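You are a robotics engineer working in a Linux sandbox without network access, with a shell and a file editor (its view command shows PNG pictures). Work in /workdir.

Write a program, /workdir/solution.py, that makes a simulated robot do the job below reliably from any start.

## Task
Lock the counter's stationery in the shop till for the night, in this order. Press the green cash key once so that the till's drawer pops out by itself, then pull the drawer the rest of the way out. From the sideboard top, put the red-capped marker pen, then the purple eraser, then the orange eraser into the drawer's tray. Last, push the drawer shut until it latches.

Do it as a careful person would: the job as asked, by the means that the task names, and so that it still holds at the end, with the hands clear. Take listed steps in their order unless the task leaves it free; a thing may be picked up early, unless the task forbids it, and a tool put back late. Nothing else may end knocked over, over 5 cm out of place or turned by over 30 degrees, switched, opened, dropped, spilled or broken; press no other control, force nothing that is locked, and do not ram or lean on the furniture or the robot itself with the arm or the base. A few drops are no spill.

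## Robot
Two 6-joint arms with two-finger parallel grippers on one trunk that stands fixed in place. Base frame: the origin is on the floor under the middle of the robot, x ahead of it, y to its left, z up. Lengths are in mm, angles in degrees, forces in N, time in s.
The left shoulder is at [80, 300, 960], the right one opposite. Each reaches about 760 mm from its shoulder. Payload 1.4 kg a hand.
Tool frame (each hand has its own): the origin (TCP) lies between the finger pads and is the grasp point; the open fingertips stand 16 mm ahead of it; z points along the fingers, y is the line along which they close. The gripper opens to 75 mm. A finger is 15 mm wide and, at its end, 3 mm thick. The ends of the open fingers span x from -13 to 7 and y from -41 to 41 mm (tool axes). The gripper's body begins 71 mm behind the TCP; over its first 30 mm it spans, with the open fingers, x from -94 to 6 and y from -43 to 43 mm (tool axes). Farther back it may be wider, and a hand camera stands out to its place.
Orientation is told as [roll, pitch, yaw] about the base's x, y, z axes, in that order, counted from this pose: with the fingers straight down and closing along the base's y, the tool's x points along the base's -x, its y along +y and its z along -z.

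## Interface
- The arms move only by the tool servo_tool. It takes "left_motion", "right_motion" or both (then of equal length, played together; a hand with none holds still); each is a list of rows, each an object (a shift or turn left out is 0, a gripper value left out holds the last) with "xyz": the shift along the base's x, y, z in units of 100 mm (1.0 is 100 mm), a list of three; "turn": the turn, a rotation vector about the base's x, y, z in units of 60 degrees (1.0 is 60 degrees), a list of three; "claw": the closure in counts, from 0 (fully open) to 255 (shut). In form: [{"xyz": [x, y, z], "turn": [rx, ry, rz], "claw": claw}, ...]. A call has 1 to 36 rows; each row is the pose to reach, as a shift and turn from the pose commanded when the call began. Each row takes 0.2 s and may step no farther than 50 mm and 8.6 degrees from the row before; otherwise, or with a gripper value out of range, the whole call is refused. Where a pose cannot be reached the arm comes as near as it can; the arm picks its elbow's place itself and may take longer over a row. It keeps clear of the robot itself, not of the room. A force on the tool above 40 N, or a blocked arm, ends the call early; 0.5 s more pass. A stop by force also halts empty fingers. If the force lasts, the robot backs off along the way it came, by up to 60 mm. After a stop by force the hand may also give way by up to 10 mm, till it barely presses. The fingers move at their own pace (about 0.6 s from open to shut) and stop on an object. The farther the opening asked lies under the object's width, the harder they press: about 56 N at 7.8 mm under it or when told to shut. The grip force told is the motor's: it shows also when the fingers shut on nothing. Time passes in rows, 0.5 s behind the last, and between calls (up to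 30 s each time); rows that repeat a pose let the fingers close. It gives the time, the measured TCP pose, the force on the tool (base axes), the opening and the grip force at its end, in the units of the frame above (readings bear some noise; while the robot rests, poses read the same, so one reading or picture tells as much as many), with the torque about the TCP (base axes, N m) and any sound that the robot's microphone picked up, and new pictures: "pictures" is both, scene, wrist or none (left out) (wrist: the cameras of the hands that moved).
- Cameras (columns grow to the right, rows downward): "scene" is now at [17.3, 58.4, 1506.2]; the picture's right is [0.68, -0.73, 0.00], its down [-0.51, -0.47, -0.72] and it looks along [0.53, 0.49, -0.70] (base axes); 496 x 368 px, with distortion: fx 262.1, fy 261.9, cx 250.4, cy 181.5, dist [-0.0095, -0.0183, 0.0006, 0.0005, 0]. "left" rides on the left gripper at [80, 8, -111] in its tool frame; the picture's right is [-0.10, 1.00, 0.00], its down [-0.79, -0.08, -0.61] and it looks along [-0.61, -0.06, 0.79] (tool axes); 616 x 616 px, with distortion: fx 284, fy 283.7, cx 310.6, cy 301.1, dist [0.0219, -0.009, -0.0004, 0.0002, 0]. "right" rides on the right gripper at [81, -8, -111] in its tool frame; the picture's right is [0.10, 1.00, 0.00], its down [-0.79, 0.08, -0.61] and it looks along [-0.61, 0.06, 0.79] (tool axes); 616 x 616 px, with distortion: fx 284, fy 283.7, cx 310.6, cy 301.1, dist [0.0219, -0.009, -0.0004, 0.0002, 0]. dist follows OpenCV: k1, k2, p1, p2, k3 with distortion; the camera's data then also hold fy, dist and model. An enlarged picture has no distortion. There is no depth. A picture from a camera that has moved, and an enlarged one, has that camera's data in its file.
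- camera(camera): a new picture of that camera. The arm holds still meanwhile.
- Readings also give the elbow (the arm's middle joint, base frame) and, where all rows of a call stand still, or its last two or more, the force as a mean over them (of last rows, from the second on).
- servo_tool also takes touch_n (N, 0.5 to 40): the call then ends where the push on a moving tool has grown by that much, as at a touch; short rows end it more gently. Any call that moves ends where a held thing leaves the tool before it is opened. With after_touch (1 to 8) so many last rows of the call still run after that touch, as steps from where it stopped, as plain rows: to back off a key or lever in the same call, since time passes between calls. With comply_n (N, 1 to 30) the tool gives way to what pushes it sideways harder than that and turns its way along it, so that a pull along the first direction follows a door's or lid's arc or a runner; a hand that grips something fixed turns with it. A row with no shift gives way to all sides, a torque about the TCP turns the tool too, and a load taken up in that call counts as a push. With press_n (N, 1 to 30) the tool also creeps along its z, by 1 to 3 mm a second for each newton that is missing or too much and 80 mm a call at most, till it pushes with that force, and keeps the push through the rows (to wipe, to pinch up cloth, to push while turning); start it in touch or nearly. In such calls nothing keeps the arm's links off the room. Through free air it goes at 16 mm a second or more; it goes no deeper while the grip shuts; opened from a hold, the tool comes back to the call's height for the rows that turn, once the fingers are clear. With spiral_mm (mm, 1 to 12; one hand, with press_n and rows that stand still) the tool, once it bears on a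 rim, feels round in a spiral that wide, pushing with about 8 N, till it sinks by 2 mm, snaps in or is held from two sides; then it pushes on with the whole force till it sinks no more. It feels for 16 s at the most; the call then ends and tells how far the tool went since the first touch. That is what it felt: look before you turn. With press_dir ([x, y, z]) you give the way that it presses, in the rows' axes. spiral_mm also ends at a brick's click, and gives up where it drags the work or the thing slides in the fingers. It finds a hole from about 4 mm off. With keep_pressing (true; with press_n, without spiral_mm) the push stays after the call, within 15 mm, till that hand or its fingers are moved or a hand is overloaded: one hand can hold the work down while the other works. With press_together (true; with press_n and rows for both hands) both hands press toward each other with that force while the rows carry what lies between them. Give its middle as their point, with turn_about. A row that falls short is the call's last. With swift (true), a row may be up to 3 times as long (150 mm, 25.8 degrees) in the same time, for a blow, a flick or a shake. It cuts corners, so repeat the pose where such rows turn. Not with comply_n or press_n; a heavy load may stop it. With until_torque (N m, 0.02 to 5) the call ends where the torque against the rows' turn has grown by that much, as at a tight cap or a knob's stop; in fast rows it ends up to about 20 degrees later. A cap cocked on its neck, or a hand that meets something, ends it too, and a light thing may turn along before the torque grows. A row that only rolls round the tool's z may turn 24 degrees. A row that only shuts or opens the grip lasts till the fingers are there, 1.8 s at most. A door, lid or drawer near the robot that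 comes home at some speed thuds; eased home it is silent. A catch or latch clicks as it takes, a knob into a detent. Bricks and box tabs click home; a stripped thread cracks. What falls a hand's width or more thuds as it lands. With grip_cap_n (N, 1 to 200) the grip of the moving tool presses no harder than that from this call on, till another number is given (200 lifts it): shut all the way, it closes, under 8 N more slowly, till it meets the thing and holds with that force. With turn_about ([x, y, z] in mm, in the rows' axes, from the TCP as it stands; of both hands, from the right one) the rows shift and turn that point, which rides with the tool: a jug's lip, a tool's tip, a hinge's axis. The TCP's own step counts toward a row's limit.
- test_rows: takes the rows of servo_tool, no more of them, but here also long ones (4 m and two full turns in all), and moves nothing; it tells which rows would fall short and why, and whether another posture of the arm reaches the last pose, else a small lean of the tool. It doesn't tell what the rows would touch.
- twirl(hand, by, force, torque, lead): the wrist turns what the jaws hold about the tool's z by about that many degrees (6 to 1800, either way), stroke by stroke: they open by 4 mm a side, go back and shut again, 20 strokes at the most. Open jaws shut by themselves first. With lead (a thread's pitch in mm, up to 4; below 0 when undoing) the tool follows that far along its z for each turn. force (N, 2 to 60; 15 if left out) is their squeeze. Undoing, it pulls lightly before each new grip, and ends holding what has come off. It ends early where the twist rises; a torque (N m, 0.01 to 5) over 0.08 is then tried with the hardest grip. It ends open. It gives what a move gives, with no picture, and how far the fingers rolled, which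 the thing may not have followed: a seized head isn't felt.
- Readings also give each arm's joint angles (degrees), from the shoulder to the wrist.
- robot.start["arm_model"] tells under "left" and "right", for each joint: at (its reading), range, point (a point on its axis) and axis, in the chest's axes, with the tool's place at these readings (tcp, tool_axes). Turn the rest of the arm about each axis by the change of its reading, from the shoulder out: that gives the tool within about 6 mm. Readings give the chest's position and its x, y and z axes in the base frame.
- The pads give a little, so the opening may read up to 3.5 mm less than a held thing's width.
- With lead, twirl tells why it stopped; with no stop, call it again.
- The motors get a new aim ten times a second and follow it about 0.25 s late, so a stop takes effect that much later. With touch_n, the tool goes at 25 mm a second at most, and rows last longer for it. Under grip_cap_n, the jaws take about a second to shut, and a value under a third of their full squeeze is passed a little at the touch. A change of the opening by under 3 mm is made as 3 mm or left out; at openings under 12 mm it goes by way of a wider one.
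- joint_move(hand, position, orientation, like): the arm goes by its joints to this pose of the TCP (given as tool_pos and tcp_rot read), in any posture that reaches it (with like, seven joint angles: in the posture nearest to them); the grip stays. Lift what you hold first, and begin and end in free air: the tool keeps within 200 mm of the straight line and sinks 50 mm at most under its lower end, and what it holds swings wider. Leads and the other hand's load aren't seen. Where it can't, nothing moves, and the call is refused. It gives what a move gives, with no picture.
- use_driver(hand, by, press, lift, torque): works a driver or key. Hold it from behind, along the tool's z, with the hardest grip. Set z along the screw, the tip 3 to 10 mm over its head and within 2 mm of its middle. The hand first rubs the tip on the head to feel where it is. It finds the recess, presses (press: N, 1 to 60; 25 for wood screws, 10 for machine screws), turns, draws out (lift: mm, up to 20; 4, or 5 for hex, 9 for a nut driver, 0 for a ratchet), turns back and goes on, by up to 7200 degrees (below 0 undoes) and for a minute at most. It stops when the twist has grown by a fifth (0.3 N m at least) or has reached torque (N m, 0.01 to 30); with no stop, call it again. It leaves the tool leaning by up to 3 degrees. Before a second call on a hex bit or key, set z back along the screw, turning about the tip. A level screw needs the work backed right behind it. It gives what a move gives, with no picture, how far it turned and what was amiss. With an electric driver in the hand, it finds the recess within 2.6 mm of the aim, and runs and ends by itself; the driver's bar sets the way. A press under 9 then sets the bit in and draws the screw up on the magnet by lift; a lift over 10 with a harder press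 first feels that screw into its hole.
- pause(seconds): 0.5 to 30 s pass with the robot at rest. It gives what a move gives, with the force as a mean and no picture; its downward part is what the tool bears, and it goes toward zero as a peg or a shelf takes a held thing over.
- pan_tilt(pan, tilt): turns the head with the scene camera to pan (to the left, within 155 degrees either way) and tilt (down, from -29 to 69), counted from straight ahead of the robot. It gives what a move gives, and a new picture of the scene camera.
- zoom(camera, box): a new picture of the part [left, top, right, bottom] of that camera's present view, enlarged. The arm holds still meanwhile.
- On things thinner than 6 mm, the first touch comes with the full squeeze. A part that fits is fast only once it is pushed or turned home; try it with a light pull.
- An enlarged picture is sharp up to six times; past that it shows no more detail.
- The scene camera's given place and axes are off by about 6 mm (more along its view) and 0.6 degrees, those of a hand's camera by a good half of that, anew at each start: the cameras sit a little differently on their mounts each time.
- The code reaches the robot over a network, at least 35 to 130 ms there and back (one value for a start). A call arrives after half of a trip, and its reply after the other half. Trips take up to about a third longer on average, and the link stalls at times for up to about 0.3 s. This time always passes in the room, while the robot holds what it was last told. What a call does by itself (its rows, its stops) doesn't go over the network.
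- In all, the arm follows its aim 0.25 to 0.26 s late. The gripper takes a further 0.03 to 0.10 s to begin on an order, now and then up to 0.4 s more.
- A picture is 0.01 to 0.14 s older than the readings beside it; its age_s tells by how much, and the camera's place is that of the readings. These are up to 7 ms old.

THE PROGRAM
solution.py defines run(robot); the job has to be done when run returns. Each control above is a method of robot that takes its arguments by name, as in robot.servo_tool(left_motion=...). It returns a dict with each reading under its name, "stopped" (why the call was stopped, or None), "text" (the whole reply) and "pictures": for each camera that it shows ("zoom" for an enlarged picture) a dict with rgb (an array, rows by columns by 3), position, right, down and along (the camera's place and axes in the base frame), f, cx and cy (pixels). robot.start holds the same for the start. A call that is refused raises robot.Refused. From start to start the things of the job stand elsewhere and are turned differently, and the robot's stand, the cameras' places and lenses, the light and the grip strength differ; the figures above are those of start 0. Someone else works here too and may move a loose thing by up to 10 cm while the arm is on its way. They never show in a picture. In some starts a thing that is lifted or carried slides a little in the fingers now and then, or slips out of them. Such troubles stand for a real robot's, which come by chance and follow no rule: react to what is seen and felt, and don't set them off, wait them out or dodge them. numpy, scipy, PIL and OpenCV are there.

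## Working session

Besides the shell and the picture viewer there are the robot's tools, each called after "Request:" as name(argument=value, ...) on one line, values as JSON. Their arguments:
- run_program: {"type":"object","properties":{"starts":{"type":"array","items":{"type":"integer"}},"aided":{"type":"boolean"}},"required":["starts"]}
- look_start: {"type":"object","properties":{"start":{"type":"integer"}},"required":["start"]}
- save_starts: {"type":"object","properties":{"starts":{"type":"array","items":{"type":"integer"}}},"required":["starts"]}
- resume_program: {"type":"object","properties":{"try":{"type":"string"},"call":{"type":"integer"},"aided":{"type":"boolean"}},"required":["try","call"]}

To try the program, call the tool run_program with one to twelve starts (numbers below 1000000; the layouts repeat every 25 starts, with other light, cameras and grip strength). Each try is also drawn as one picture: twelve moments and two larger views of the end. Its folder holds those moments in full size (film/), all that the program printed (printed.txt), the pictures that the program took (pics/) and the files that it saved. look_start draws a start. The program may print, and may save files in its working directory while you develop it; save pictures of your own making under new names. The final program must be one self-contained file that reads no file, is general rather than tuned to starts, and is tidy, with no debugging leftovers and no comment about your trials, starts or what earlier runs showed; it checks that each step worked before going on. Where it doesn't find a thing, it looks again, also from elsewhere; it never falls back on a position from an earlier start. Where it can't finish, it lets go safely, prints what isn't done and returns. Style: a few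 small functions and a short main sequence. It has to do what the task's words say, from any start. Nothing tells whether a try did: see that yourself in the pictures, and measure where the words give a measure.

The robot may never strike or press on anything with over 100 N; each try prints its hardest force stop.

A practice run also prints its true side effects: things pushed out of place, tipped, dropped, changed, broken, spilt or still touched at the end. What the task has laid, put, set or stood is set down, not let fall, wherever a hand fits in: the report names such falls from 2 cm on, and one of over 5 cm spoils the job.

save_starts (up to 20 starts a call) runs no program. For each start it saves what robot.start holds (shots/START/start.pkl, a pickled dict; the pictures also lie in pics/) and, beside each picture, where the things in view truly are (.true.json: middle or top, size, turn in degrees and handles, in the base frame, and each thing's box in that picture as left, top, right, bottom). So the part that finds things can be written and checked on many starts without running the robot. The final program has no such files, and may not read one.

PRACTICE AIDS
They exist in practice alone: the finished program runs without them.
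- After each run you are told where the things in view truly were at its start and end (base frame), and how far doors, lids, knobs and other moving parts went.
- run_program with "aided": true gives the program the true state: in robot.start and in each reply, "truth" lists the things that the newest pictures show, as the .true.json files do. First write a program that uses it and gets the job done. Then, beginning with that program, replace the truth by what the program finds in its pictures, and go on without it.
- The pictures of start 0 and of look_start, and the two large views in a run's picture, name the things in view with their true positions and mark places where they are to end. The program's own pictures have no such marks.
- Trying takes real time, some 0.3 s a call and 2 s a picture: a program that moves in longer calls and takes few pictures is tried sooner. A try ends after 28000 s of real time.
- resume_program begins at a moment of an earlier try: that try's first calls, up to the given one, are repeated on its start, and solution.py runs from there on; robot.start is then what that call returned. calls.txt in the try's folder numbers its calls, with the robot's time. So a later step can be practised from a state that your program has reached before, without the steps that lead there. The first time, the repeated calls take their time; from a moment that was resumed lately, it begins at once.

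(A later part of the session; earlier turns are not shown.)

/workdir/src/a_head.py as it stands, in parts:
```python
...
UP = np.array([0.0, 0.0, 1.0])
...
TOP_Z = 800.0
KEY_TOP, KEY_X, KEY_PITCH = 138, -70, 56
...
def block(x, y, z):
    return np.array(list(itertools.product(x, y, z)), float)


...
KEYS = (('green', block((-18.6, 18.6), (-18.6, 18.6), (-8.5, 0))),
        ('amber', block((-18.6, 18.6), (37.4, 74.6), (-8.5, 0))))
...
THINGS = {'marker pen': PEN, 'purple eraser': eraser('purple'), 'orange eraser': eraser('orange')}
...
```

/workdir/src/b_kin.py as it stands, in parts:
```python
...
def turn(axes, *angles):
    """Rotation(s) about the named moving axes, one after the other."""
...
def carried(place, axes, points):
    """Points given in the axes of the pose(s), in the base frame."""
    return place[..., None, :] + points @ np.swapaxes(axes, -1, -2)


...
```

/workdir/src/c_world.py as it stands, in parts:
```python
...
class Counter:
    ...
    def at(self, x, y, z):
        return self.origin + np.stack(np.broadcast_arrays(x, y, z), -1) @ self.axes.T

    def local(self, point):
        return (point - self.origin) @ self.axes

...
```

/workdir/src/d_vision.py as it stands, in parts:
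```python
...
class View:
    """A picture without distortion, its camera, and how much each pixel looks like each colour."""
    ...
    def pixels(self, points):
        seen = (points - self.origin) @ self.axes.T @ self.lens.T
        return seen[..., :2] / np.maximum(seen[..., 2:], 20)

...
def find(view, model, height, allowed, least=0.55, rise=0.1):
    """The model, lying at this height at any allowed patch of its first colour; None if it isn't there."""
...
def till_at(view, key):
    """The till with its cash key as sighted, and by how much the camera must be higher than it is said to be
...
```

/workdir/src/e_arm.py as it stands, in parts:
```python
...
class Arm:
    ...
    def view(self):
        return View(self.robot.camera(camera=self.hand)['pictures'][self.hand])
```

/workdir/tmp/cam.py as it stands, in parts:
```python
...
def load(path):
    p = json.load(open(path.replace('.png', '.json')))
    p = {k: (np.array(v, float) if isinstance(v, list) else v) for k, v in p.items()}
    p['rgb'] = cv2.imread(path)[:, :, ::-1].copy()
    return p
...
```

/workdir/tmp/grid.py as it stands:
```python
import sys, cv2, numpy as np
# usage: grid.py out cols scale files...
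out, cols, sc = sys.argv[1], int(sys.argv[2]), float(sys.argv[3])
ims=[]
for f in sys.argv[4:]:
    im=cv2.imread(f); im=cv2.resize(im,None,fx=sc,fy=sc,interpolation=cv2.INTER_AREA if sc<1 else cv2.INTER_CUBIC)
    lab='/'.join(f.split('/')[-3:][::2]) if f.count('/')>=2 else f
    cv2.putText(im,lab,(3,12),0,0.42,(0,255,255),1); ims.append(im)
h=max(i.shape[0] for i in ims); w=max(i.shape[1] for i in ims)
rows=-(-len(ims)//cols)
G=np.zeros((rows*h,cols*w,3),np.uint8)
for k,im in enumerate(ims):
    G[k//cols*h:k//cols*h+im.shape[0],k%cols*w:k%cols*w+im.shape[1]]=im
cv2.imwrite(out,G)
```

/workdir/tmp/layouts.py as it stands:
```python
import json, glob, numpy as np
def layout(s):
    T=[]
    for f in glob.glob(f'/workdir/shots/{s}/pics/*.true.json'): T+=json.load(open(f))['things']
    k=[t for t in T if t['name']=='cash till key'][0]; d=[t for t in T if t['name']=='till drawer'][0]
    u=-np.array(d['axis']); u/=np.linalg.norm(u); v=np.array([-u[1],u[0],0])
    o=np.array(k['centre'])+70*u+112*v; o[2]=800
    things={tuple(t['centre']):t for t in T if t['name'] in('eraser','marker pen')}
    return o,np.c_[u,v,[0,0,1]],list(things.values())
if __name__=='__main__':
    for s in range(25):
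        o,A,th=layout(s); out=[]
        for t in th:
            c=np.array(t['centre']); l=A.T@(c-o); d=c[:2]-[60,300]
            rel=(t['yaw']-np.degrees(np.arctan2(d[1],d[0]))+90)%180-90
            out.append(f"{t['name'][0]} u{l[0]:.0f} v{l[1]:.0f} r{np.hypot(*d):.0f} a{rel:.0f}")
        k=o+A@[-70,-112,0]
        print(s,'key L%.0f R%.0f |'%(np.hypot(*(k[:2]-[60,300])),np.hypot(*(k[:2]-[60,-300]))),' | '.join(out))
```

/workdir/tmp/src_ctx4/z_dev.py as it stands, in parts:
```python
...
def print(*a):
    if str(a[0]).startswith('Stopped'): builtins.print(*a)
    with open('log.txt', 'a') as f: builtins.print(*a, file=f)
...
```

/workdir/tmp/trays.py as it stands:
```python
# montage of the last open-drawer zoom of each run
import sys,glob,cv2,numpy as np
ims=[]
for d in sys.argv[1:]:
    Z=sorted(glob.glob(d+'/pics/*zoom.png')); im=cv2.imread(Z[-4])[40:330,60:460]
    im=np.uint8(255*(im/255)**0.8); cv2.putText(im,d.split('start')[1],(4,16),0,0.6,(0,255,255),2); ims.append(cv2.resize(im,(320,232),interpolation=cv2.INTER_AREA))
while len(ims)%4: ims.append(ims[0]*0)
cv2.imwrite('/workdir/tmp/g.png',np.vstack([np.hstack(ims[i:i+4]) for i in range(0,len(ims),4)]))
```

Request:
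run_program(starts=[422,447,326,353,329,333,339,342,348])

```text
start 422: the program ran to its end; ended at 274 s after 186 calls; force stops 0; side effects: none; picture: runs/016_start422/film.png
truly, at the start (base frame, mm): cash till key middle [808.0, 126.0, 934.0], slid to -0.0 (shut 0.0, open 4.0); till drawer middle [739.0, 216.0, 832.0], slid to 0.0 (shut 0.0, open 150.0); marker pen middle [457.0, 459.0, 809.0], turned -81.0 degrees; till coin tray top [698.0, 175.0, 816.0], turned -45.0 degrees; eraser middle [450.0, 337.0, 806.0], turned 116.0 degrees; eraser middle [533.0, 293.0, 806.0], turned 40.0 degrees; coin middle [438.0, 424.0, 801.0], turned -45.0 degrees; twenty pence till key middle [649.0, 284.0, 934.0], slid to -0.0 (shut 0.0, open 4.0); cash box key middle [509.0, 536.0, 836.0], turned to 0.0 degrees (shut 0.0, open 90.0); fifty pence till key middle [689.0, 245.0, 934.0], slid to -0.0 (shut 0.0, open 4.0); cash box lid middle [571.0, 599.0, 876.0], turned to -0.0 degrees (shut 0.0, open 105.0); one pound fifty till key middle [728.0, 205.0, 934.0], slid to -0.0 (shut 0.0, open 4.0); cash box middle [573.0, 601.0, 826.0], turned -45.0 degrees; top sideboard drawer middle [404.0, 560.0, 630.0], slid to 0.0 (shut 0.0, open 308.0); clear till key middle [768.0, 165.0, 934.0], slid to -0.0 (shut 0.0, open 4.0); shop till middle [778.0, 255.0, 902.0], turned -45.0 degrees
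truly, at the end (base frame, mm): cash till key middle [808.0, 126.0, 934.0], slid to -0.0 (shut 0.0, open 4.0); till drawer middle [739.0, 216.0, 832.0], slid to -0.0 (shut 0.0, open 150.0); till coin tray top [698.0, 175.0, 816.0], turned -45.0 degrees; eraser middle [685.0, 221.0, 822.0], turned 130.0 degrees
truly, parts that move: cash till key slides from 0 (shut) to 4 (open) mm: -0 at the start, -0 to 3 on the way, -0 at the end; till drawer slides from 0 (shut) to 150 (open) mm: 0 at the start, 0 to 150 on the way, -0 at the end; twenty pence till key slides from 0 (shut) to 4 (open) mm: -0 at the start, -0 to -0 on the way, -0 at the end; cash box key turns from 0 (shut) to 90 (open) degrees: 0 at the start, 0 to 0 on the way, 0 at the end; fifty pence till key slides from 0 (shut) to 4 (open) mm: -0 at the start, -0 to -0 on the way, -0 at the end; cash box lid turns from 0 (shut) to 105 (open) degrees: -0 at the start, -0 to -0 on the way, -0 at the end; one pound fifty till key slides from 0 (shut) to 4 (open) mm: -0 at the start, -0 to -0 on the way, -0 at the end; top sideboard drawer slides from 0 (shut) to 308 (open) mm: 0 at the start, 0 to 0 on the way, 0 at the end

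start 447: the program ran to its end; ended at 315 s after 210 calls; force stops 0; side effects: none; picture: runs/016_start447/film.png
truly, at the start (base frame, mm): cash till key middle [808.0, 126.0, 934.0], slid to -0.0 (shut 0.0, open 4.0); till drawer middle [739.0, 216.0, 832.0], slid to 0.0 (shut 0.0, open 150.0); marker pen middle [457.0, 459.0, 809.0], turned -81.0 degrees; till coin tray top [698.0, 175.0, 816.0], turned -45.0 degrees; eraser middle [450.0, 337.0, 806.0], turned 116.0 degrees; eraser middle [533.0, 293.0, 806.0], turned 40.0 degrees; coin middle [438.0, 424.0, 801.0], turned -45.0 degrees; twenty pence till key middle [649.0, 284.0, 934.0], slid to -0.0 (shut 0.0, open 4.0); cash box key middle [509.0, 536.0, 836.0], turned to 0.0 degrees (shut 0.0, open 90.0); fifty pence till key middle [689.0, 245.0, 934.0], slid to -0.0 (shut 0.0, open 4.0); cash box lid middle [571.0, 599.0, 876.0], turned to -0.0 degrees (shut 0.0, open 105.0); one pound fifty till key middle [728.0, 205.0, 934.0], slid to -0.0 (shut 0.0, open 4.0); cash box middle [573.0, 601.0, 826.0], turned -45.0 degrees; top sideboard drawer middle [404.0, 560.0, 630.0], slid to 0.0 (shut 0.0, open 308.0); clear till key middle [768.0, 165.0, 934.0], slid to -0.0 (shut 0.0, open 4.0); shop till middle [778.0, 255.0, 902.0], turned -45.0 degrees
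truly, at the end (base frame, mm): cash till key middle [808.0, 126.0, 934.0], slid to -0.0 (shut 0.0, open 4.0); till drawer middle [739.0, 216.0, 832.0], slid to -0.0 (shut 0.0, open 150.0); marker pen middle [657.0, 197.0, 825.0], turned 131.0 degrees; till coin tray top [698.0, 175.0, 816.0], turned -45.0 degrees; eraser middle [690.0, 217.0, 822.0], turned 130.0 degrees
truly, parts that move: cash till key slides from 0 (shut) to 4 (open) mm: -0 at the start, -0 to 2 on the way, -0 at the end; till drawer slides from 0 (shut) to 150 (open) mm: 0 at the start, 0 to 150 on the way, -0 at the end; twenty pence till key slides from 0 (shut) to 4 (open) mm: -0 at the start, -0 to -0 on the way, -0 at the end; cash box key turns from 0 (shut) to 90 (open) degrees: 0 at the start, 0 to 0 on the way, 0 at the end; fifty pence till key slides from 0 (shut) to 4 (open) mm: -0 at the start, -0 to -0 on the way, -0 at the end; cash box lid turns from 0 (shut) to 105 (open) degrees: -0 at the start, -0 to -0 on the way, -0 at the end; one pound fifty till key slides from 0 (shut) to 4 (open) mm: -0 at the start, -0 to -0 on the way, -0 at the end; top sideboard drawer slides from 0 (shut) to 308 (open) mm: 0 at the start, 0 to 0 on the way, 0 at the end

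start 326: the program ran to its end; ended at 311 s after 207 calls; force stops 0; side effects: none; picture: runs/016_start326/film.png
truly, at the start (base frame, mm): cash till key middle [737.0, 197.0, 934.0], slid to -0.0 (shut 0.0, open 4.0); till drawer middle [669.0, 287.0, 832.0], slid to 0.0 (shut 0.0, open 150.0); marker pen middle [470.0, 463.0, 809.0], turned 137.0 degrees; till coin tray top [627.0, 245.0, 816.0], turned -45.0 degrees; eraser middle [421.0, 371.0, 806.0], turned 174.0 degrees; eraser middle [556.0, 482.0, 806.0], turned -166.0 degrees; twenty pence till key middle [578.0, 355.0, 934.0], slid to -0.0 (shut 0.0, open 4.0); coin middle [368.0, 495.0, 801.0], turned -45.0 degrees; fifty pence till key middle [618.0, 315.0, 934.0], slid to -0.0 (shut 0.0, open 4.0); one pound fifty till key middle [658.0, 276.0, 934.0], slid to -0.0 (shut 0.0, open 4.0); clear till key middle [697.0, 236.0, 934.0], slid to -0.0 (shut 0.0, open 4.0); shop till middle [707.0, 325.0, 902.0], turned -45.0 degrees; cash box lid middle [500.0, 670.0, 876.0], turned to -0.0 degrees (shut 0.0, open 105.0); cash box middle [502.0, 672.0, 826.0], turned -45.0 degrees; top sideboard drawer middle [334.0, 631.0, 630.0], slid to 0.0 (shut 0.0, open 308.0)
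truly, at the end (base frame, mm): cash till key middle [737.0, 197.0, 934.0], slid to -0.0 (shut 0.0, open 4.0); till drawer middle [669.0, 287.0, 832.0], slid to -0.0 (shut 0.0, open 150.0); marker pen middle [600.0, 252.0, 825.0], turned 124.0 degrees; till coin tray top [627.0, 245.0, 816.0], turned -45.0 degrees; eraser middle [650.0, 264.0, 822.0], turned 130.0 degrees
truly, parts that move: cash till key slides from 0 (shut) to 4 (open) mm: -0 at the start, -0 to 3.6 on the way, -0 at the end; till drawer slides from 0 (shut) to 150 (open) mm: 0 at the start, 0 to 150 on the way, -0 at the end; twenty pence till key slides from 0 (shut) to 4 (open) mm: -0 at the start, -0 to -0 on the way, -0 at the end; fifty pence till key slides from 0 (shut) to 4 (open) mm: -0 at the start, -0 to -0 on the way, -0 at the end; one pound fifty till key slides from 0 (shut) to 4 (open) mm: -0 at the start, -0 to -0 on the way, -0 at the end; clear till key slides from 0 (shut) to 4 (open) mm: -0 at the start, -0 to -0 on the way, -0 at the end; cash box lid turns from 0 (shut) to 105 (open) degrees: -0 at the start, -0 to -0 on the way, -0 at the end; top sideboard drawer slides from 0 (shut) to 308 (open) mm: 0 at the start, 0 to 0 on the way, 0 at the end

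start 353: the program ran to its end; ended at 751 s after 499 calls; force stops 1, the hardest at 40 N; side effects: none; picture: runs/016_start353/film.png
truly, at the start (base frame, mm): cash till key middle [737.0, 197.0, 934.0], slid to -0.0 (shut 0.0, open 4.0); till drawer middle [669.0, 287.0, 832.0], slid to 0.0 (shut 0.0, open 150.0); marker pen middle [456.0, 401.0, 809.0], turned 27.0 degrees; till coin tray top [627.0, 245.0, 816.0], turned -45.0 degrees; eraser middle [355.0, 423.0, 806.0], turned -48.0 degrees; eraser middle [576.0, 501.0, 806.0], turned 158.0 degrees; twenty pence till key middle [578.0, 355.0, 934.0], slid to -0.0 (shut 0.0, open 4.0); coin middle [368.0, 495.0, 801.0], turned -45.0 degrees; fifty pence till key middle [618.0, 315.0, 934.0], slid to -0.0 (shut 0.0, open 4.0); one pound fifty till key middle [658.0, 276.0, 934.0], slid to -0.0 (shut 0.0, open 4.0); clear till key middle [697.0, 236.0, 934.0], slid to -0.0 (shut 0.0, open 4.0); shop till middle [707.0, 325.0, 902.0], turned -45.0 degrees; cash box lid middle [500.0, 670.0, 876.0], turned to -0.0 degrees (shut 0.0, open 105.0); cash box middle [502.0, 672.0, 826.0], turned -45.0 degrees; top sideboard drawer middle [334.0, 631.0, 630.0], slid to 0.0 (shut 0.0, open 308.0); shop till cord middle [781.0, 526.0, 818.0]
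truly, at the end (base frame, mm): cash till key middle [737.0, 197.0, 934.0], slid to -0.0 (shut 0.0, open 4.0); till drawer middle [564.0, 182.0, 832.0], slid to 147.5 (shut 0.0, open 150.0); marker pen middle [467.0, 165.0, 824.0], turned -51.0 degrees; till coin tray top [523.0, 141.0, 816.0], turned -45.0 degrees; eraser middle [581.0, 114.0, 822.0], turned -40.0 degrees; eraser middle [576.0, 501.0, 806.0], turned 158.0 degrees
truly, parts that move: cash till key slides from 0 (shut) to 4 (open) mm: -0 at the start, -0 to 3.9 on the way, -0 at the end; till drawer slides from 0 (shut) to 150 (open) mm: 0 at the start, 0 to 150 on the way, 147.5 at the end; twenty pence till key slides from 0 (shut) to 4 (open) mm: -0 at the start, -0 to -0 on the way, -0 at the end; fifty pence till key slides from 0 (shut) to 4 (open) mm: -0 at the start, -0 to -0 on the way, -0 at the end; one pound fifty till key slides from 0 (shut) to 4 (open) mm: -0 at the start, -0 to -0 on the way, -0 at the end; clear till key slides from 0 (shut) to 4 (open) mm: -0 at the start, -0 to -0 on the way, -0 at the end; cash box lid turns from 0 (shut) to 105 (open) degrees: -0 at the start, -0 to -0 on the way, -0 at the end; top sideboard drawer slides from 0 (shut) to 308 (open) mm: 0 at the start, 0 to 0 on the way, 0 at the end
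Stopped: the purple eraser does not end up in the tray. Not done: fill tray, shut drawer.

start 329: the program ran to its end; ended at 273 s after 181 calls; force stops 0; side effects: none; picture: runs/016_start329/film.png
truly, at the start (base frame, mm): cash till key middle [660.0, -182.0, 934.0], slid to -0.0 (shut 0.0, open 4.0); till drawer middle [676.0, -70.0, 832.0], slid to 0.0 (shut 0.0, open 150.0); marker pen middle [563.0, 326.0, 809.0], turned -86.0 degrees; till coin tray top [617.0, -70.0, 816.0], turned -90.0 degrees; eraser middle [675.0, 212.0, 806.0], turned -41.0 degrees; eraser middle [696.0, 283.0, 806.0], turned 48.0 degrees; coin middle [610.0, 290.0, 801.0], turned -90.0 degrees; clear till key middle [660.0, -126.0, 934.0], slid to -0.0 (shut 0.0, open 4.0); bag of carded red buttons middle [570.0, -575.0, 765.0], turned -86.0 degrees; one pound fifty till key middle [660.0, -70.0, 934.0], slid to -0.0 (shut 0.0, open 4.0); twenty pence till key middle [660.0, 42.0, 934.0], slid to -0.0 (shut 0.0, open 4.0); fifty pence till key middle [660.0, -14.0, 934.0], slid to -0.0 (shut 0.0, open 4.0); top sideboard drawer middle [682.0, 410.0, 630.0], slid to 0.0 (shut 0.0, open 308.0); bag of carded blue buttons middle [505.0, -675.0, 765.0], turned -95.0 degrees; cash box lid middle [828.0, 320.0, 876.0], turned to -0.0 degrees (shut 0.0, open 105.0); cash box middle [830.0, 320.0, 826.0], turned -90.0 degrees
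truly, at the end (base frame, mm): cash till key middle [660.0, -182.0, 934.0], slid to -0.0 (shut 0.0, open 4.0); till drawer middle [676.0, -70.0, 832.0], slid to 0.0 (shut 0.0, open 150.0); marker pen middle [618.0, -17.0, 824.0], turned 81.0 degrees; till coin tray top [617.0, -70.0, 816.0], turned -90.0 degrees; eraser middle [625.0, -159.0, 822.0], turned -26.0 degrees
truly, parts that move: cash till key slides from 0 (shut) to 4 (open) mm: -0 at the start, -0 to 4 on the way, -0 at the end; till drawer slides from 0 (shut) to 150 (open) mm: 0 at the start, 0 to 150 on the way, 0 at the end; clear till key slides from 0 (shut) to 4 (open) mm: -0 at the start, -0 to -0 on the way, -0 at the end; one pound fifty till key slides from 0 (shut) to 4 (open) mm: -0 at the start, -0 to -0 on the way, -0 at the end; twenty pence till key slides from 0 (shut) to 4 (open) mm: -0 at the start, -0 to -0 on the way, -0 at the end; fifty pence till key slides from 0 (shut) to 4 (open) mm: -0 at the start, -0 to -0 on the way, -0 at the end; top sideboard drawer slides from 0 (shut) to 308 (open) mm: 0 at the start, 0 to 0 on the way, 0 at the end; cash box lid turns from 0 (shut) to 105 (open) degrees: -0 at the start, -0 to -0 on the way, -0 at the end

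start 333: the program ran to its end; ended at 265 s after 183 calls; force stops 0; side effects: none; picture: runs/016_start333/film.png
truly, at the start (base frame, mm): cash till key middle [610.0, -432.0, 934.0], slid to -0.0 (shut 0.0, open 4.0); till drawer middle [626.0, -320.0, 832.0], slid to 0.0 (shut 0.0, open 150.0); marker pen middle [586.0, 81.0, 808.0], turned -24.0 degrees; eraser middle [508.0, -56.0, 806.0], turned -83.0 degrees; eraser middle [686.0, -110.0, 806.0], turned -161.0 degrees; coin middle [560.0, 40.0, 801.0], turned -90.0 degrees; floral cotton square middle [672.0, 437.0, 801.0], its own corners [[522.0, 592.0, 801.0], [518.0, 310.0, 803.0], [804.0, 294.0, 801.0], [810.0, 577.0, 803.0]], 100% lying open; bag of carded red buttons middle [520.0, -825.0, 765.0], turned -86.0 degrees; top sideboard drawer middle [632.0, 160.0, 630.0], slid to 0.0 (shut 0.0, open 308.0); bag of carded blue buttons middle [455.0, -925.0, 765.0], turned -95.0 degrees; cash box lid middle [778.0, 70.0, 876.0], turned to -0.0 degrees (shut 0.0, open 105.0)
truly, at the end (base frame, mm): cash till key middle [610.0, -432.0, 934.0], slid to -0.0 (shut 0.0, open 4.0); till drawer middle [626.0, -320.0, 832.0], slid to -0.0 (shut 0.0, open 150.0); marker pen middle [551.0, -370.0, 824.0], turned -94.0 degrees; eraser middle [584.0, -377.0, 822.0], turned -88.0 degrees; eraser middle [568.0, -248.0, 822.0], turned -86.0 degrees
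truly, parts that move: cash till key slides from 0 (shut) to 4 (open) mm: -0 at the start, -0 to 4 on the way, -0 at the end; till drawer slides from 0 (shut) to 150 (open) mm: 0 at the start, 0 to 150 on the way, -0 at the end; top sideboard drawer slides from 0 (shut) to 308 (open) mm: 0 at the start, 0 to 0 on the way, 0 at the end; cash box lid turns from 0 (shut) to 105 (open) degrees: -0 at the start, -0 to -0 on the way, -0 at the end; clear till key slides from 0 (shut) to 4 (open) mm: -0 at the start, -0 to -0 on the way, -0 at the end; one pound fifty till key slides from 0 (shut) to 4 (open) mm: -0 at the start, -0 to -0 on the way, -0 at the end; fifty pence till key slides from 0 (shut) to 4 (open) mm: -0 at the start, -0 to -0 on the way, -0 at the end; twenty pence till key slides from 0 (shut) to 4 (open) mm: -0 at the start, -0 to -0 on the way, -0 at the end

start 339: the program ran to its end; ended at 393 s after 244 calls; force stops 0; side effects: none; picture: runs/016_start339/film.png
truly, at the start (base frame, mm): cash till key middle [710.0, -232.0, 934.0], slid to -0.0 (shut 0.0, open 4.0); till drawer middle [726.0, -120.0, 832.0], slid to 0.0 (shut 0.0, open 150.0); marker pen middle [647.0, 307.0, 809.0], turned 45.0 degrees; eraser middle [607.0, 189.0, 806.0], turned 111.0 degrees; eraser middle [751.0, 163.0, 806.0], turned -60.0 degrees; coin middle [660.0, 240.0, 801.0], turned -90.0 degrees; clear till key middle [710.0, -176.0, 934.0], slid to -0.0 (shut 0.0, open 4.0); one pound fifty till key middle [710.0, -120.0, 934.0], slid to -0.0 (shut 0.0, open 4.0); fifty pence till key middle [710.0, -64.0, 934.0], slid to -0.0 (shut 0.0, open 4.0); bag of carded red buttons middle [620.0, -625.0, 765.0], turned -86.0 degrees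; top sideboard drawer middle [732.0, 360.0, 630.0], slid to 0.0 (shut 0.0, open 308.0); twenty pence till key middle [710.0, -8.0, 934.0], slid to -0.0 (shut 0.0, open 4.0)
truly, at the end (base frame, mm): cash till key middle [710.0, -232.0, 934.0], slid to -0.0 (shut 0.0, open 4.0); till drawer middle [726.0, -120.0, 832.0], slid to 0.0 (shut 0.0, open 150.0); marker pen middle [651.0, -62.0, 824.0], turned -88.0 degrees; eraser middle [683.0, -169.0, 822.0], turned 168.0 degrees; eraser middle [701.0, -37.0, 822.0], turned -88.0 degrees
truly, parts that move: cash till key slides from 0 (shut) to 4 (open) mm: -0 at the start, -0 to 4 on the way, -0 at the end; till drawer slides from 0 (shut) to 150 (open) mm: 0 at the start, 0 to 150 on the way, 0 at the end; clear till key slides from 0 (shut) to 4 (open) mm: -0 at the start, -0 to -0 on the way, -0 at the end; one pound fifty till key slides from 0 (shut) to 4 (open) mm: -0 at the start, -0 to -0 on the way, -0 at the end; fifty pence till key slides from 0 (shut) to 4 (open) mm: -0 at the start, -0 to -0 on the way, -0 at the end; top sideboard drawer slides from 0 (shut) to 308 (open) mm: 0 at the start, 0 to 0 on the way, 0 at the end; twenty pence till key slides from 0 (shut) to 4 (open) mm: -0 at the start, -0 to -0 on the way, -0 at the end; cash box key turns from 0 (shut) to 90 (open) degrees: 0 at the start, 0 to 0 on the way, 0 at the end

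start 342: the program ran to its end; ended at 314 s after 186 calls; force stops 0; side effects: none; picture: runs/016_start342/film.png
truly, at the start (base frame, mm): cash till key middle [660.0, -282.0, 934.0], slid to -0.0 (shut 0.0, open 4.0); till drawer middle [676.0, -170.0, 832.0], slid to 0.0 (shut 0.0, open 150.0); marker pen middle [629.0, 213.0, 809.0], turned -13.0 degrees; till coin tray top [617.0, -170.0, 816.0], turned -90.0 degrees; eraser middle [571.0, 110.0, 806.0], turned -79.0 degrees; eraser middle [656.0, 127.0, 806.0], turned 160.0 degrees; coin middle [610.0, 190.0, 801.0], turned -90.0 degrees; clear till key middle [660.0, -226.0, 934.0], slid to -0.0 (shut 0.0, open 4.0); one pound fifty till key middle [660.0, -170.0, 934.0], slid to -0.0 (shut 0.0, open 4.0); fifty pence till key middle [660.0, -114.0, 934.0], slid to -0.0 (shut 0.0, open 4.0); twenty pence till key middle [660.0, -58.0, 934.0], slid to -0.0 (shut 0.0, open 4.0); top sideboard drawer middle [682.0, 310.0, 630.0], slid to 0.0 (shut 0.0, open 308.0); shop till middle [730.0, -170.0, 902.0], turned -90.0 degrees; bag of carded red buttons middle [570.0, -675.0, 765.0], turned -86.0 degrees; cash box lid middle [828.0, 220.0, 876.0], turned to -0.0 degrees (shut 0.0, open 105.0); floral cotton square middle [722.0, 587.0, 801.0], its own corners [[572.0, 742.0, 801.0], [568.0, 460.0, 803.0], [854.0, 444.0, 801.0], [860.0, 727.0, 803.0]], 100% lying open
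truly, at the end (base frame, mm): cash till key middle [660.0, -282.0, 934.0], slid to -0.0 (shut 0.0, open 4.0); till drawer middle [676.0, -170.0, 832.0], slid to -0.0 (shut 0.0, open 150.0); marker pen middle [601.0, -127.0, 825.0], turned -92.0 degrees; till coin tray top [617.0, -170.0, 816.0], turned -90.0 degrees; eraser middle [647.0, -122.0, 822.0], turned 92.0 degrees
truly, parts that move: cash till key slides from 0 (shut) to 4 (open) mm: -0 at the start, -0 to 4 on the way, -0 at the end; till drawer slides from 0 (shut) to 150 (open) mm: 0 at the start, 0 to 150 on the way, -0 at the end; clear till key slides from 0 (shut) to 4 (open) mm: -0 at the start, -0 to -0 on the way, -0 at the end; one pound fifty till key slides from 0 (shut) to 4 (open) mm: -0 at the start, -0 to -0 on the way, -0 at the end; fifty pence till key slides from 0 (shut) to 4 (open) mm: -0 at the start, -0 to -0 on the way, -0 at the end; twenty pence till key slides from 0 (shut) to 4 (open) mm: -0 at the start, -0 to -0 on the way, -0 at the end; top sideboard drawer slides from 0 (shut) to 308 (open) mm: 0 at the start, 0 to 0 on the way, 0 at the end; cash box lid turns from 0 (shut) to 105 (open) degrees: -0 at the start, -0 to -0 on the way, -0 at the end

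start 348: the program ran to its end; ended at 345 s after 200 calls; force stops 0; side effects: none; picture: runs/016_start348/film.png
truly, at the start (base frame, mm): cash till key middle [610.0, -332.0, 934.0], slid to -0.0 (shut 0.0, open 4.0); till drawer middle [626.0, -220.0, 832.0], slid to 0.0 (shut 0.0, open 150.0); marker pen middle [547.0, 190.0, 809.0], turned -176.0 degrees; eraser middle [508.0, 111.0, 806.0], turned -131.0 degrees; eraser middle [654.0, 61.0, 806.0], turned -122.0 degrees; coin middle [560.0, 140.0, 801.0], turned -90.0 degrees; bag of carded red buttons middle [520.0, -725.0, 765.0], turned -86.0 degrees; bag of carded blue buttons middle [455.0, -825.0, 765.0], turned -95.0 degrees; top sideboard drawer middle [632.0, 260.0, 630.0], slid to 0.0 (shut 0.0, open 308.0); floral cotton square middle [672.0, 537.0, 801.0], its own corners [[522.0, 692.0, 801.0], [518.0, 410.0, 803.0], [804.0, 394.0, 801.0], [810.0, 677.0, 803.0]], 100% lying open; cash box lid middle [778.0, 170.0, 876.0], turned to -0.0 degrees (shut 0.0, open 105.0); cash box middle [780.0, 170.0, 826.0], turned -90.0 degrees; bag of carded green buttons middle [442.0, -965.0, 765.0], turned -76.0 degrees
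truly, at the end (base frame, mm): cash till key middle [610.0, -332.0, 934.0], slid to -0.0 (shut 0.0, open 4.0); till drawer middle [626.0, -220.0, 832.0], slid to -0.0 (shut 0.0, open 150.0); marker pen middle [565.0, -165.0, 825.0], turned 87.0 degrees; eraser middle [593.0, -164.0, 822.0], turned -96.0 degrees
truly, parts that move: cash till key slides from 0 (shut) to 4 (open) mm: -0 at the start, -0 to 4 on the way, -0 at the end; till drawer slides from 0 (shut) to 150 (open) mm: 0 at the start, 0 to 150 on the way, -0 at the end; top sideboard drawer slides from 0 (shut) to 308 (open) mm: 0 at the start, 0 to 0 on the way, 0 at the end; cash box lid turns from 0 (shut) to 105 (open) degrees: -0 at the start, -0 to -0 on the way, -0 at the end; clear till key slides from 0 (shut) to 4 (open) mm: -0 at the start, -0 to -0 on the way, -0 at the end; one pound fifty till key slides from 0 (shut) to 4 (open) mm: -0 at the start, -0 to -0 on the way, -0 at the end; sealer timer dial turns from 0 (shut) to 150 (open) degrees: 0 at the start, 0 to 0 on the way, 0 at the end; fifty pence till key slides from 0 (shut) to 4 (open) mm: -0 at the start, -0 to -0 on the way, -0 at the end
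```

```bash
cd /workdir; python3 tmp/summ.py runs/016_* | cut -c1-200; python3 tmp/trays.py runs/016_*
```

```text
016_start326 D-1 311s key c1.2 e(4,-3,3)s0.8 pr8T D102 PULL w16 D150
 mar l c1.3 h-44>-52 t15>15 e(-10,2,-3)s0.9 t4 w16 L2 D145 d(7,4)z25 s0.8
 pur l c1.6 h-6>-43 t33>33 e(-5,-4,-1)s0.8 t5 w21 L4 D146 d(5,-2)z22 s0.9
 ora l c5.3 h15>-47 t47>30 det2.7 e(-7,-2,2)s0.9 t5 w21 L0 D146 d(138,278)z6 s0.9
 ora l c2.5 h76>-47 t18>14 e(-8,-2,1)s0.9 t1 w21 L1 D146 d(9,-5)z22 s0.9
 PUSH 5T D-1
016_start329 D0 273s key c0.7 e(3,2,4)s0.9 pr3T D102 PULL w16 D150
 mar l c2.9 h94>-96 t31>32 e(5,-6,2)s0.9 t0 w16 L1 D148 d(8,9)z25 s0.8
 pur l c2.1 h-39>-6 t42>39 e(1,-20,0)s0.8 t1 w21 L7 D147 d(-1,4)z22 s0.9
 ora l c3.0 h41>-20 t47>40 e(3,-12,5)s0.9 t-0 w21 L4 D147 d(10,7)z22 s0.9
 PUSH 9T D0
016_start333 D-1 265s key c0.6 e(-12,-10,8)s1.0 | c0.6 e(-1,-1,8)s1.0 pr-1T D101 PULL w16 D147
 mar r c3.5 h-13>-94 t46>45 e(2,19,15)s0.9 t-0 w15 L-11 D147 d(-3,-1)z25 s0.7
 pur r c3.1 h6>0 t26>29 e(1,17,8)s0.9 t-0 w61 L1 D144 d(4,4)z22 s0.9
 ora r c9.0 h-4>92 t50>46 det8.7 e(10,11,9)s0.7 t4 w21 L-5 D144 d(8,-4)z22 s0.8
 PUSH -1T D-1
016_start339 D0 392s key c0.8 e(10,5,14)s0.9 | c0.9 e(-1,1,14)s0.9 pr-3T D102 PULL w16 D150
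 mar l c2.9 h44>-93 t45>48 e(-2,0,9)s0.9 t-2 w16 L5 D144 d(2,8)z25 s0.8
 pur l c5.1 h-61>-19 t41>47 det7.8 e(16,-2,28)s0.8 t-15 w21 L3 D142 d(15,3)z22 s0.9
 ora l c21.6 h8>0 t57>46 det13.9 e(13,-2,40)s0.7 t-17 w21 L-4 D142 d(102,268)z6 s0.9
 ora l c5.3 h44>-2 t48>44 NONE40 D142 d(101,273)z6 s0.9
 ora l c4.9 h-38>-87 t32>42 e(9,0,20)s0.8 t-9 w21 L5 D133 d(21,14)z22 s0.9
 PUSH 2T D0
016_start342 D0 314s key c0.7 e(5,-0,3)s0.9 pr0T D102 PULL w16 D150
 mar l c2.5 h-16>-94 t43>45 e(-8,-2,2)s0.9 t-2 w15 L3 D150 d(2,-0)z25 s0.8
 pur r c4.1 h14>-1 t50>40 det5.1 e(1,5,6)s0.9 t0 w61 L-2 D148 d(-0,6)z22 s0.9
 ora l c4.3 h-19>-92 t39>33 det4.7 e(-5,-3,1)s0.9 t-1 w21 L3 D148 d(7,-0)z22 s0.9
 PUSH 4T D0
016_start348 D-1 344s key c0.5 e(12,-8,-0)s1.0 | c0.5 e(0,-0,1)s0.9 pr1T D101 PULL w16 D149
 mar l c2.1 h4>-94 t44>46 e(4,5,6)s0.9 t-0 w16 L4 D148 d(13,6)z25 s0.9
 pur r c1.4 h43>0 t39>32 NONE40 D148 d(101,342)z6 s0.9
 pur r c1.3 h42>82 t29>25 e(3,7,1)s0.9 t3 w21 L1 D145 d(6,-9)z22 s0.9
 ora l c7.6 h-28>-3 t46>47 det6.3 e(1,1,11)s0.9 t-2 w62 L1 D141 d(9,-0)z22 s0.9
 PUSH 3T D-1
016_start353 D1 751s key c1.2 e(5,-7,11)s1.0 pr6T D104 PULL w16 D152
 mar l c1.5 h28>-53 t35>35 e(-4,11,9)s0.9 t0 w15 L-1 D150 d(-5,9)z25 s0.6
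 pur l c1.5 h-50>-40 t30>30 e(-5,16,-5)s0.6 t6 w21 L12 D150 d(133,572)z6 s0.8
 pur l c1.4 h-14>38 t29>30 NONE85 D150 d(140,558)z6 s0.8
 pur l c1.4 h156>-36 t20>28 NONE85 t10 w0 D150 d(133,562)z6 s0.8
 pur l c1.5 h-29>-36 t20>28 NONE85 t9 w0 D150 d(133,564)z6 s0.8
 pur l c2.2 h-14>-34 t10>28 NONE85 t10 w0 D150 d(135,564)z6 s0.8
 pur l c1.8 h-15>-44 t45>38 NONE85 t6 w0 D150 d(128,593)z6 s0.8
 pur l c1.0 h142>-41 t28>30 NONE85 t12 w0 D150 d(132,573)z6 s0.8
 pur l c2.5 h1>-40 t26>29 NONE85 t11 w0 D150 d(134,570)z6 s0.8
 pur l c2.6 h164>-43 t5>23 NONE85 t8 w0 D150 d(132,545)z6 s0.8
 pur l c3.1 h-8>69 t-5>5 NONE85 t11 w0 D150 d(144,553)z6 s0.8
 pur l c2.8 h-29>-43 t39>35 NONE85 t6 w0 D150 d(132,580)z6 s0.8
 pur l c3.0 h-1>-44 t44>38 NONE85 t10 w0 D150 d(133,579)z6 s0.8
 pur l c3.2 h74>42 t34>35 NONE85 <<471s stopped in row 1 (left hand): the force on the tool passed i>> t16 w18 D150 d(130,554)z6 s0.8
 pur l c3.3 h150>-41 t37>32 NONE85 t11 w0 D150 d(133,580)z6 s0.8
 pur l c3.5 h168>70 t-9>3 NONE85 t6 w0 D150 d(140,568)z6 s0.8
 pur l c1.8 h-44>-35 t18>28 NONE85 t8 w0 D150 d(134,564)z6 s0.8
 pur l c3.2 h3>-34 t12>28 NONE85 t11 w0 D150 d(134,564)z6 s0.8
 pur l c3.8 h-17>-37 t29>30 NONE85 t10 w0 D150 d(135,572)z6 s0.8
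 pur l c3.5 h78>41 t11>35 NONE85 t10 w0 D150 d(130,549)z6 s0.8
 pur l c3.8 h-13>-35 t24>29 NONE85 t10 w0 D150 d(134,565)z6 s0.8
 pur l c3.6 h-26>-43 t2>22 NONE85 t10 w0 D150 d(132,542)z6 s0.8
 pur l c4.2 h159>43 t13>22 det0.6 NONE85 t10 w0 <<721s left hand out of reach, approached as far as the arm can: ro>> D150 d(142,551)z6 s0.8
 pur l c3.9 h153>38 t24>28 NONE85 t12 w0 D150 d(140,558)z6 s0.9
Stopped: the purple eraser does not end up in the tray. Not done: fill tray, shut drawer.
016_start422 D0 274s key c8.4 e(5,3,-7)s0.8 pr-1T D102 PULL w16 D150
 mar l c1.4 h99>-52 t31>31 e(-11,-2,0)s0.9 t1 w15 L-1 D150 d(2,0)z25 s0.9
 pur l c2.6 h-64>-43 t42>48 e(-6,-8,-3)s0.6 t1 w21 L-1 D150 d(2,-2)z22 s0.9
 ora l c4.4 h-47>41 t45>42 det4.5 e(-4,-4,-6)s0.8 t-1 w62 L4 D148 d(6,-8)z22 s0.9
 PUSH 8T D0
016_start447 D1 315s key c5.9 e(15,-8,-10)s0.8 | c18.1 e(6,1,-11)s0.7 pr5T D77 PULL w16 D153
 mar l c1.4 h99>-52 t33>33 e(-20,-8,-5)s0.9 t5 w16 L1 D153 d(2,-3)z25 s0.8
 pur l c2.8 h-66>-44 t42>48 e(-12,-14,-9)s0.6 t7 w21 <<167s stopped in row 4 (left hand): the held thing left the tool; >> D153 d(68,332)z6 s0.9
 pur l c2.8 h19>-44 t43>49 e(-12,-0,-13)s0.7 t8 w21 L2 D153 d(10,-2)z22 s0.9
 ora l c4.6 h-49>40 t44>42 det5.0 e(-12,-7,-11)s0.8 t4 w61 L6 D151 d(5,-13)z22 s0.9
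 PUSH 15T D1
```

View /workdir/tmp/g.png

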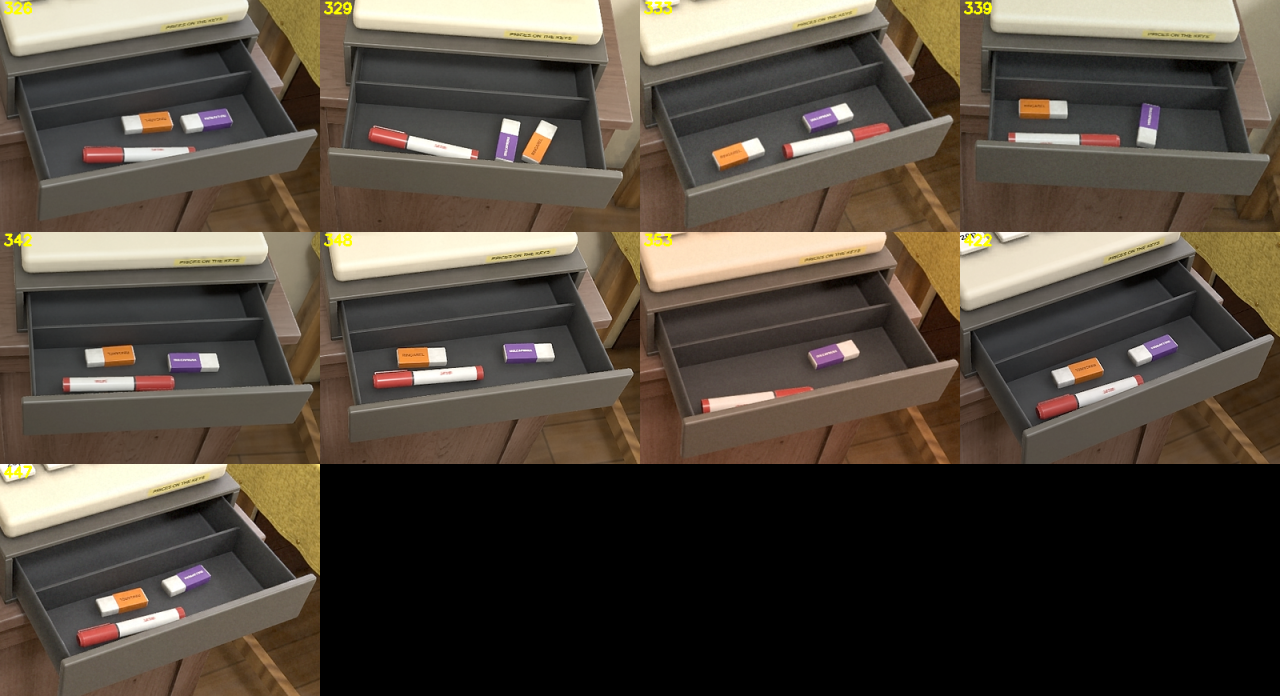

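```bash
cd /workdir && grep -n "seen\|SURVEY" runs/016_start353/log.txt | sed -n 1,22p | cut -c1-100; ls runs/016_start353/pics | grep zoom.png | sed -n 1,14p | tr '\n' ' '; cat tmp/vis.py | head -40; cat tmp/v1.py | head -50
```

```text
10:SURVEY drawer 1.0
11:   seen marker pen [-127.4  234.9    9. ] -152 0.94 base [452.4 408.3 809. ]
12:   seen purple eraser [-183.8  320.3    6. ] -47 0.87 base [352.2 429.2 806. ]
13:   seen orange eraser [ 30.7 221.7   6. ] 157 0.88 base [573.9 510.3 806. ]
33:SURVEY drawer 104.0
34:   seen marker pen [-127.6  234.8    9. ] -152 0.94 base [457.  400.7 809. ]
35:   seen purple eraser [-183.   320.5    6. ] -49 0.88 base [357.2 422.5 806. ]
36:   seen orange eraser [ 31.4 221.4   6. ] 156 0.88 base [579.2 503.2 806. ]
64:SURVEY drawer 152.0
65:   seen marker pen [-127.5  234.8    9. ] -152 0.94 base [457.  400.7 809. ]
66:   seen purple eraser [-183.2  320.5    6. ] -49 0.87 base [357.1 422.3 806. ]
67:   seen orange eraser [ 31.4 221.3   6. ] 156 0.88 base [579.3 503.1 806. ]
105:SURVEY drawer 150.0
106:   seen marker pen [-284.9   56.1   25. ] 129 0.64 base [471.2 163.  825. ]
107:   seen purple eraser [-183.   319.8    6. ] -50 0.88 base [357.8 421.9 806. ]
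108:   seen orange eraser [ 31.3 221.4   6. ] 156 0.88 base [579.1 503.1 806. ]
144:SURVEY drawer 150.0
145:   seen marker pen [-284.9   56.2   25. ] 129 0.64 base [471.2 163.1 825. ]
146:   seen purple eraser [-119.1  509.4    6. ] -14 0.85 base [269.5 601.5 806. ]
147:   seen orange eraser [ 31.  221.9   6. ] 156 0.87 base [578.6 503.2 806. ]
157:SURVEY drawer 150.0
158:   seen marker pen [-285.    56.2   25. ] 129 0.64 base [471.2 163.  825. ]
011_zoom.png 012_zoom.png 013_zoom.png 033_zoom.png 034_zoom.png 062_zoom.png 063_zoom.png 100_zoom.png 101_zoom.png 135_zoom.png 136_zoom.png 143_zoom.png 144_zoom.png 163_zoom.png import sys,time,glob,re; sys.path.insert(0,'/workdir/tmp')
exec(''.join(open(f'/workdir/src/{n}.py').read() for n in('a_head','b_kin','c_world','d_vision')))
from layouts import layout
from cam import load
np.set_printoptions(suppress=True,precision=1,linewidth=200)
def truth(s):
    o,A,th=layout(s%25); return Counter(o,np.degrees(np.arctan2(A[1,0],A[0,0]))),th
def draw(view,p,items):
    im=cv2.undistort(p['rgb'],view.lens,np.array(p.get('dist',np.zeros(5)),float))[...,::-1].copy()
    for pts in items: cv2.polylines(im,[cv2.convexHull(np.int32(16*view.pixels(pts)))],True,(0,255,0),1,cv2.LINE_AA,4)
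    return im
def boxpts(b): return box_corners(b)
def size_of(m): return np.ptp(np.vstack([p for _,p in m]),axis=0)
exec(open('/workdir/tmp/vis.py').read())
ims=[]
for r in sorted(glob.glob('runs/00[678]_*')):
    s=int(r.split('start')[1]); T,th=truth(s); t0=time.time()
    a=find(View(load(f'{r}/pics/006_scene.png')),KEYS,TOP_Z+KEY_TOP,lambda p:np.hypot(*p[:2])<1200,least=0.3)
    k=find(View(load(f'{r}/pics/007_zoom.png')),KEYS,TOP_Z+KEY_TOP,lambda p:True)
    c=till_at(View(load(f'{r}/pics/007_zoom.png')),k)
    print(r,'wide',(a.place-T.at(*CASH_KEY))[:2],round(a.yaw-T.yaw,1),round(a.share,2),'zoom',(k.place-T.at(*CASH_KEY))[:2],round(c.yaw-T.yaw,1),round(k.share,2),f'{time.time()-t0:.1f}s',
      'drawer',[np.round(drawer_opening(View(load(f)),c),2).tolist() for f in sorted(glob.glob(f'{r}/pics/*_zoom.png'))[3:]])
    p=load(f'{r}/pics/009_zoom.png'); v=View(p); items=[]; known=[]
    for n,(sz,m) in THINGS.items():
        sz=np.array(sz); f=find(v,m,TOP_Z+sz[2]/2,lambda p:True)
        if not f: print('   ',n,'NOT FOUND'); continue
        t=min(th,key=lambda t:np.linalg.norm(t['centre']-f.place))
        print('    ',n,(f.place-t['centre'])[:2],'local',(c.local(f.place)-T.local(np.array(t['centre'])))[:2],round(wrap(f.yaw-t['yaw'],180),1),round(f.share,2),end='')
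        items+=[carried(f.place,turn('Z',f.yaw),q) for _,q in m]; known.append(Box(f.place,sz/2,f.yaw,10))
    cl=clutter(v,c,known); print('\n      ',[(np.r_[c.local(b.centre)-b.half,c.local(b.centre)+b.half][[0,3,1,4,5]]).round().astype(int).tolist() for b in cl])
    ims.append(draw(v,p,items+[boxpts(b) for b in cl]))
cv2.imwrite('tmp/a.png',np.vstack([np.hstack(ims[i:i+3]) for i in (0,3,6)]))
```

```bash
cd /workdir && python3 tmp/grid.py tmp/g.png 2 1 runs/016_start353/pics/101_zoom.png runs/016_start353/pics/136_zoom.png; python3 - <<'E'
import cv2,numpy as np
for f in ('101','136'):
    im=cv2.imread(f'/workdir/runs/016_start353/pics/{f}_zoom.png'); print(im.shape, im.reshape(-1,3).mean(0))
E
```

```text
(369, 496, 3) [ 71.1927015   90.00796617 125.37070548]
(369, 496, 3) [ 70.49124705  89.74385327 125.14930829]
```

View /workdir/tmp/g.png

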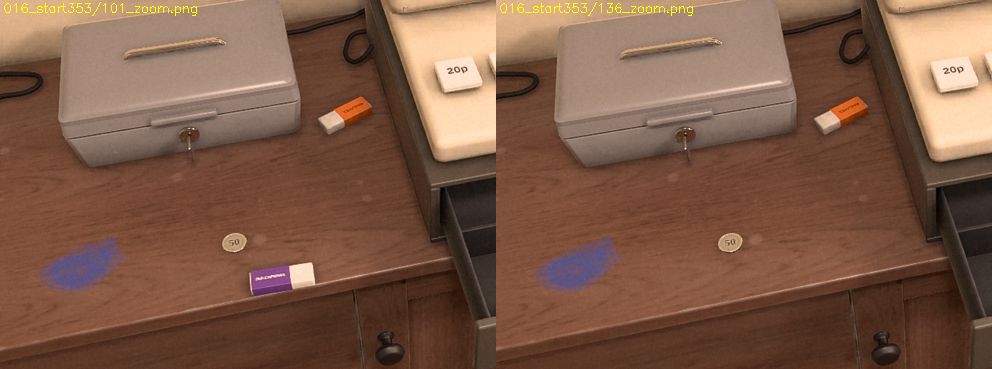

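```bash
cd /workdir && cat tmp/cam.py | head -30; cat > tmp/colours.py <<'E'
exec(open('/workdir/tmp/vis.py').read())
import pickle
out={}
for r in sorted(glob.glob('runs/01[0-9]_*')):
    Z=sorted(glob.glob(f'{r}/pics/*_zoom.png'))
    try:
        v=View(load(Z[0])); k=find(v,KEYS,TOP_Z+KEY_TOP,lambda p:True,0.6); c,dz=till_at(v,k)
    except Exception as e: continue
    def med(p,view,pts):
        rgb=cv2.GaussianBlur(p['rgb'].astype(np.float32)/255,(0,0),0.7); px=view.pixels(pts).astype(int).reshape(-1,2)
        px=px[(px>=0).all(1)&(px[:,0]<rgb.shape[1])&(px[:,1]<rgb.shape[0])]
        return np.median(rgb[px[:,1],px[:,0]],0)
    p=load(Z[0]); v=View(p,dz*UP); g=np.linspace(-1,1,9)
    d={'deck':med(p,v,c.at(-122+8*g[:,None],60*g+60,125)),'foot':med(p,v,c.at(-160+4*g[:,None],100*g,90)),'front':med(p,v,c.at(-182,100*g,50+20*g[:,None]))}
    p=load(Z[2]); v=View(p,dz*UP)
    d['stain']=med(p,v,c.at(-119+8*g[:,None],509+12*g,0)); d['wood']=med(p,v,c.at(-100+60*g[:,None],330+100*g,0))
    for n,(sz,m) in THINGS.items():
        f=find(v,m,TOP_Z+sz[2]/2,lambda q:c.local(q)[1]<470 and c.local(q)[1]>170 and c.local(q)[0]>-200,0.45)
        if f:
            for nm,(col,pts) in zip((m[0][0],'w'+m[0][0]),m):
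                mid=pts.mean(0)+[0,0,sz[2]/2-1]; d[nm]=med(p,v,carried(f.place,turn('Z',f.yaw),mid+block(10*g,4*g,[0])))
    out[r]=d
pickle.dump(out,open('tmp/colours.pkl','wb')); print(len(out))
E
timeout 550 python3 tmp/colours.py
```

```text
import numpy as np, cv2, json
from scipy.spatial.transform import Rotation as Rot
from scipy.optimize import least_squares
def load(path):
    p = json.load(open(path.replace('.png', '.json')))
    p = {k: (np.array(v, float) if isinstance(v, list) else v) for k, v in p.items()}
    p['rgb'] = cv2.imread(path)[:, :, ::-1].copy()
    return p
def axes(p): return np.array([p['right'], p['down'], p['along']])
def project(p, P):
    c = (np.asarray(P, float) - p['position']) @ axes(p).T
    x, y = c[..., 0] / c[..., 2], c[..., 1] / c[..., 2]
    k1, k2, p1, p2, k3 = p.get('dist', np.zeros(5))
    r = x * x + y * y; g = 1 + k1 * r + k2 * r * r
    x, y = x * g + 2 * p1 * x * y + p2 * (r + 2 * x * x), y * g + p1 * (r + 2 * y * y) + 2 * p2 * x * y
    return np.stack([p['cx'] + p['f'] * x, p['cy'] + p.get('fy', p['f']) * y], -1)
def rays(p, px):
    K = np.array([[p['f'], 0, p['cx']], [0, p.get('fy', p['f']), p['cy']], [0, 0, 1]])
    n = cv2.undistortPoints(np.asarray(px, float).reshape(-1, 1, 2), K, np.asarray(p.get('dist', np.zeros(5))))[:, 0]
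    return np.c_[n, np.ones(len(n))] @ axes(p)
def onplane(p, px, z, ax=2):
    d = rays(p, px); return p['position'] + d * ((z - p['position'][ax]) / d[:, ax])[:, None]
def moved(p, x):
    R = Rot.from_rotvec(np.radians(x[3:])).as_matrix()
    return {**p, 'position': p['position'] + x[:3], **{k: R @ p[k] for k in ('right', 'down', 'along')}}
50
```

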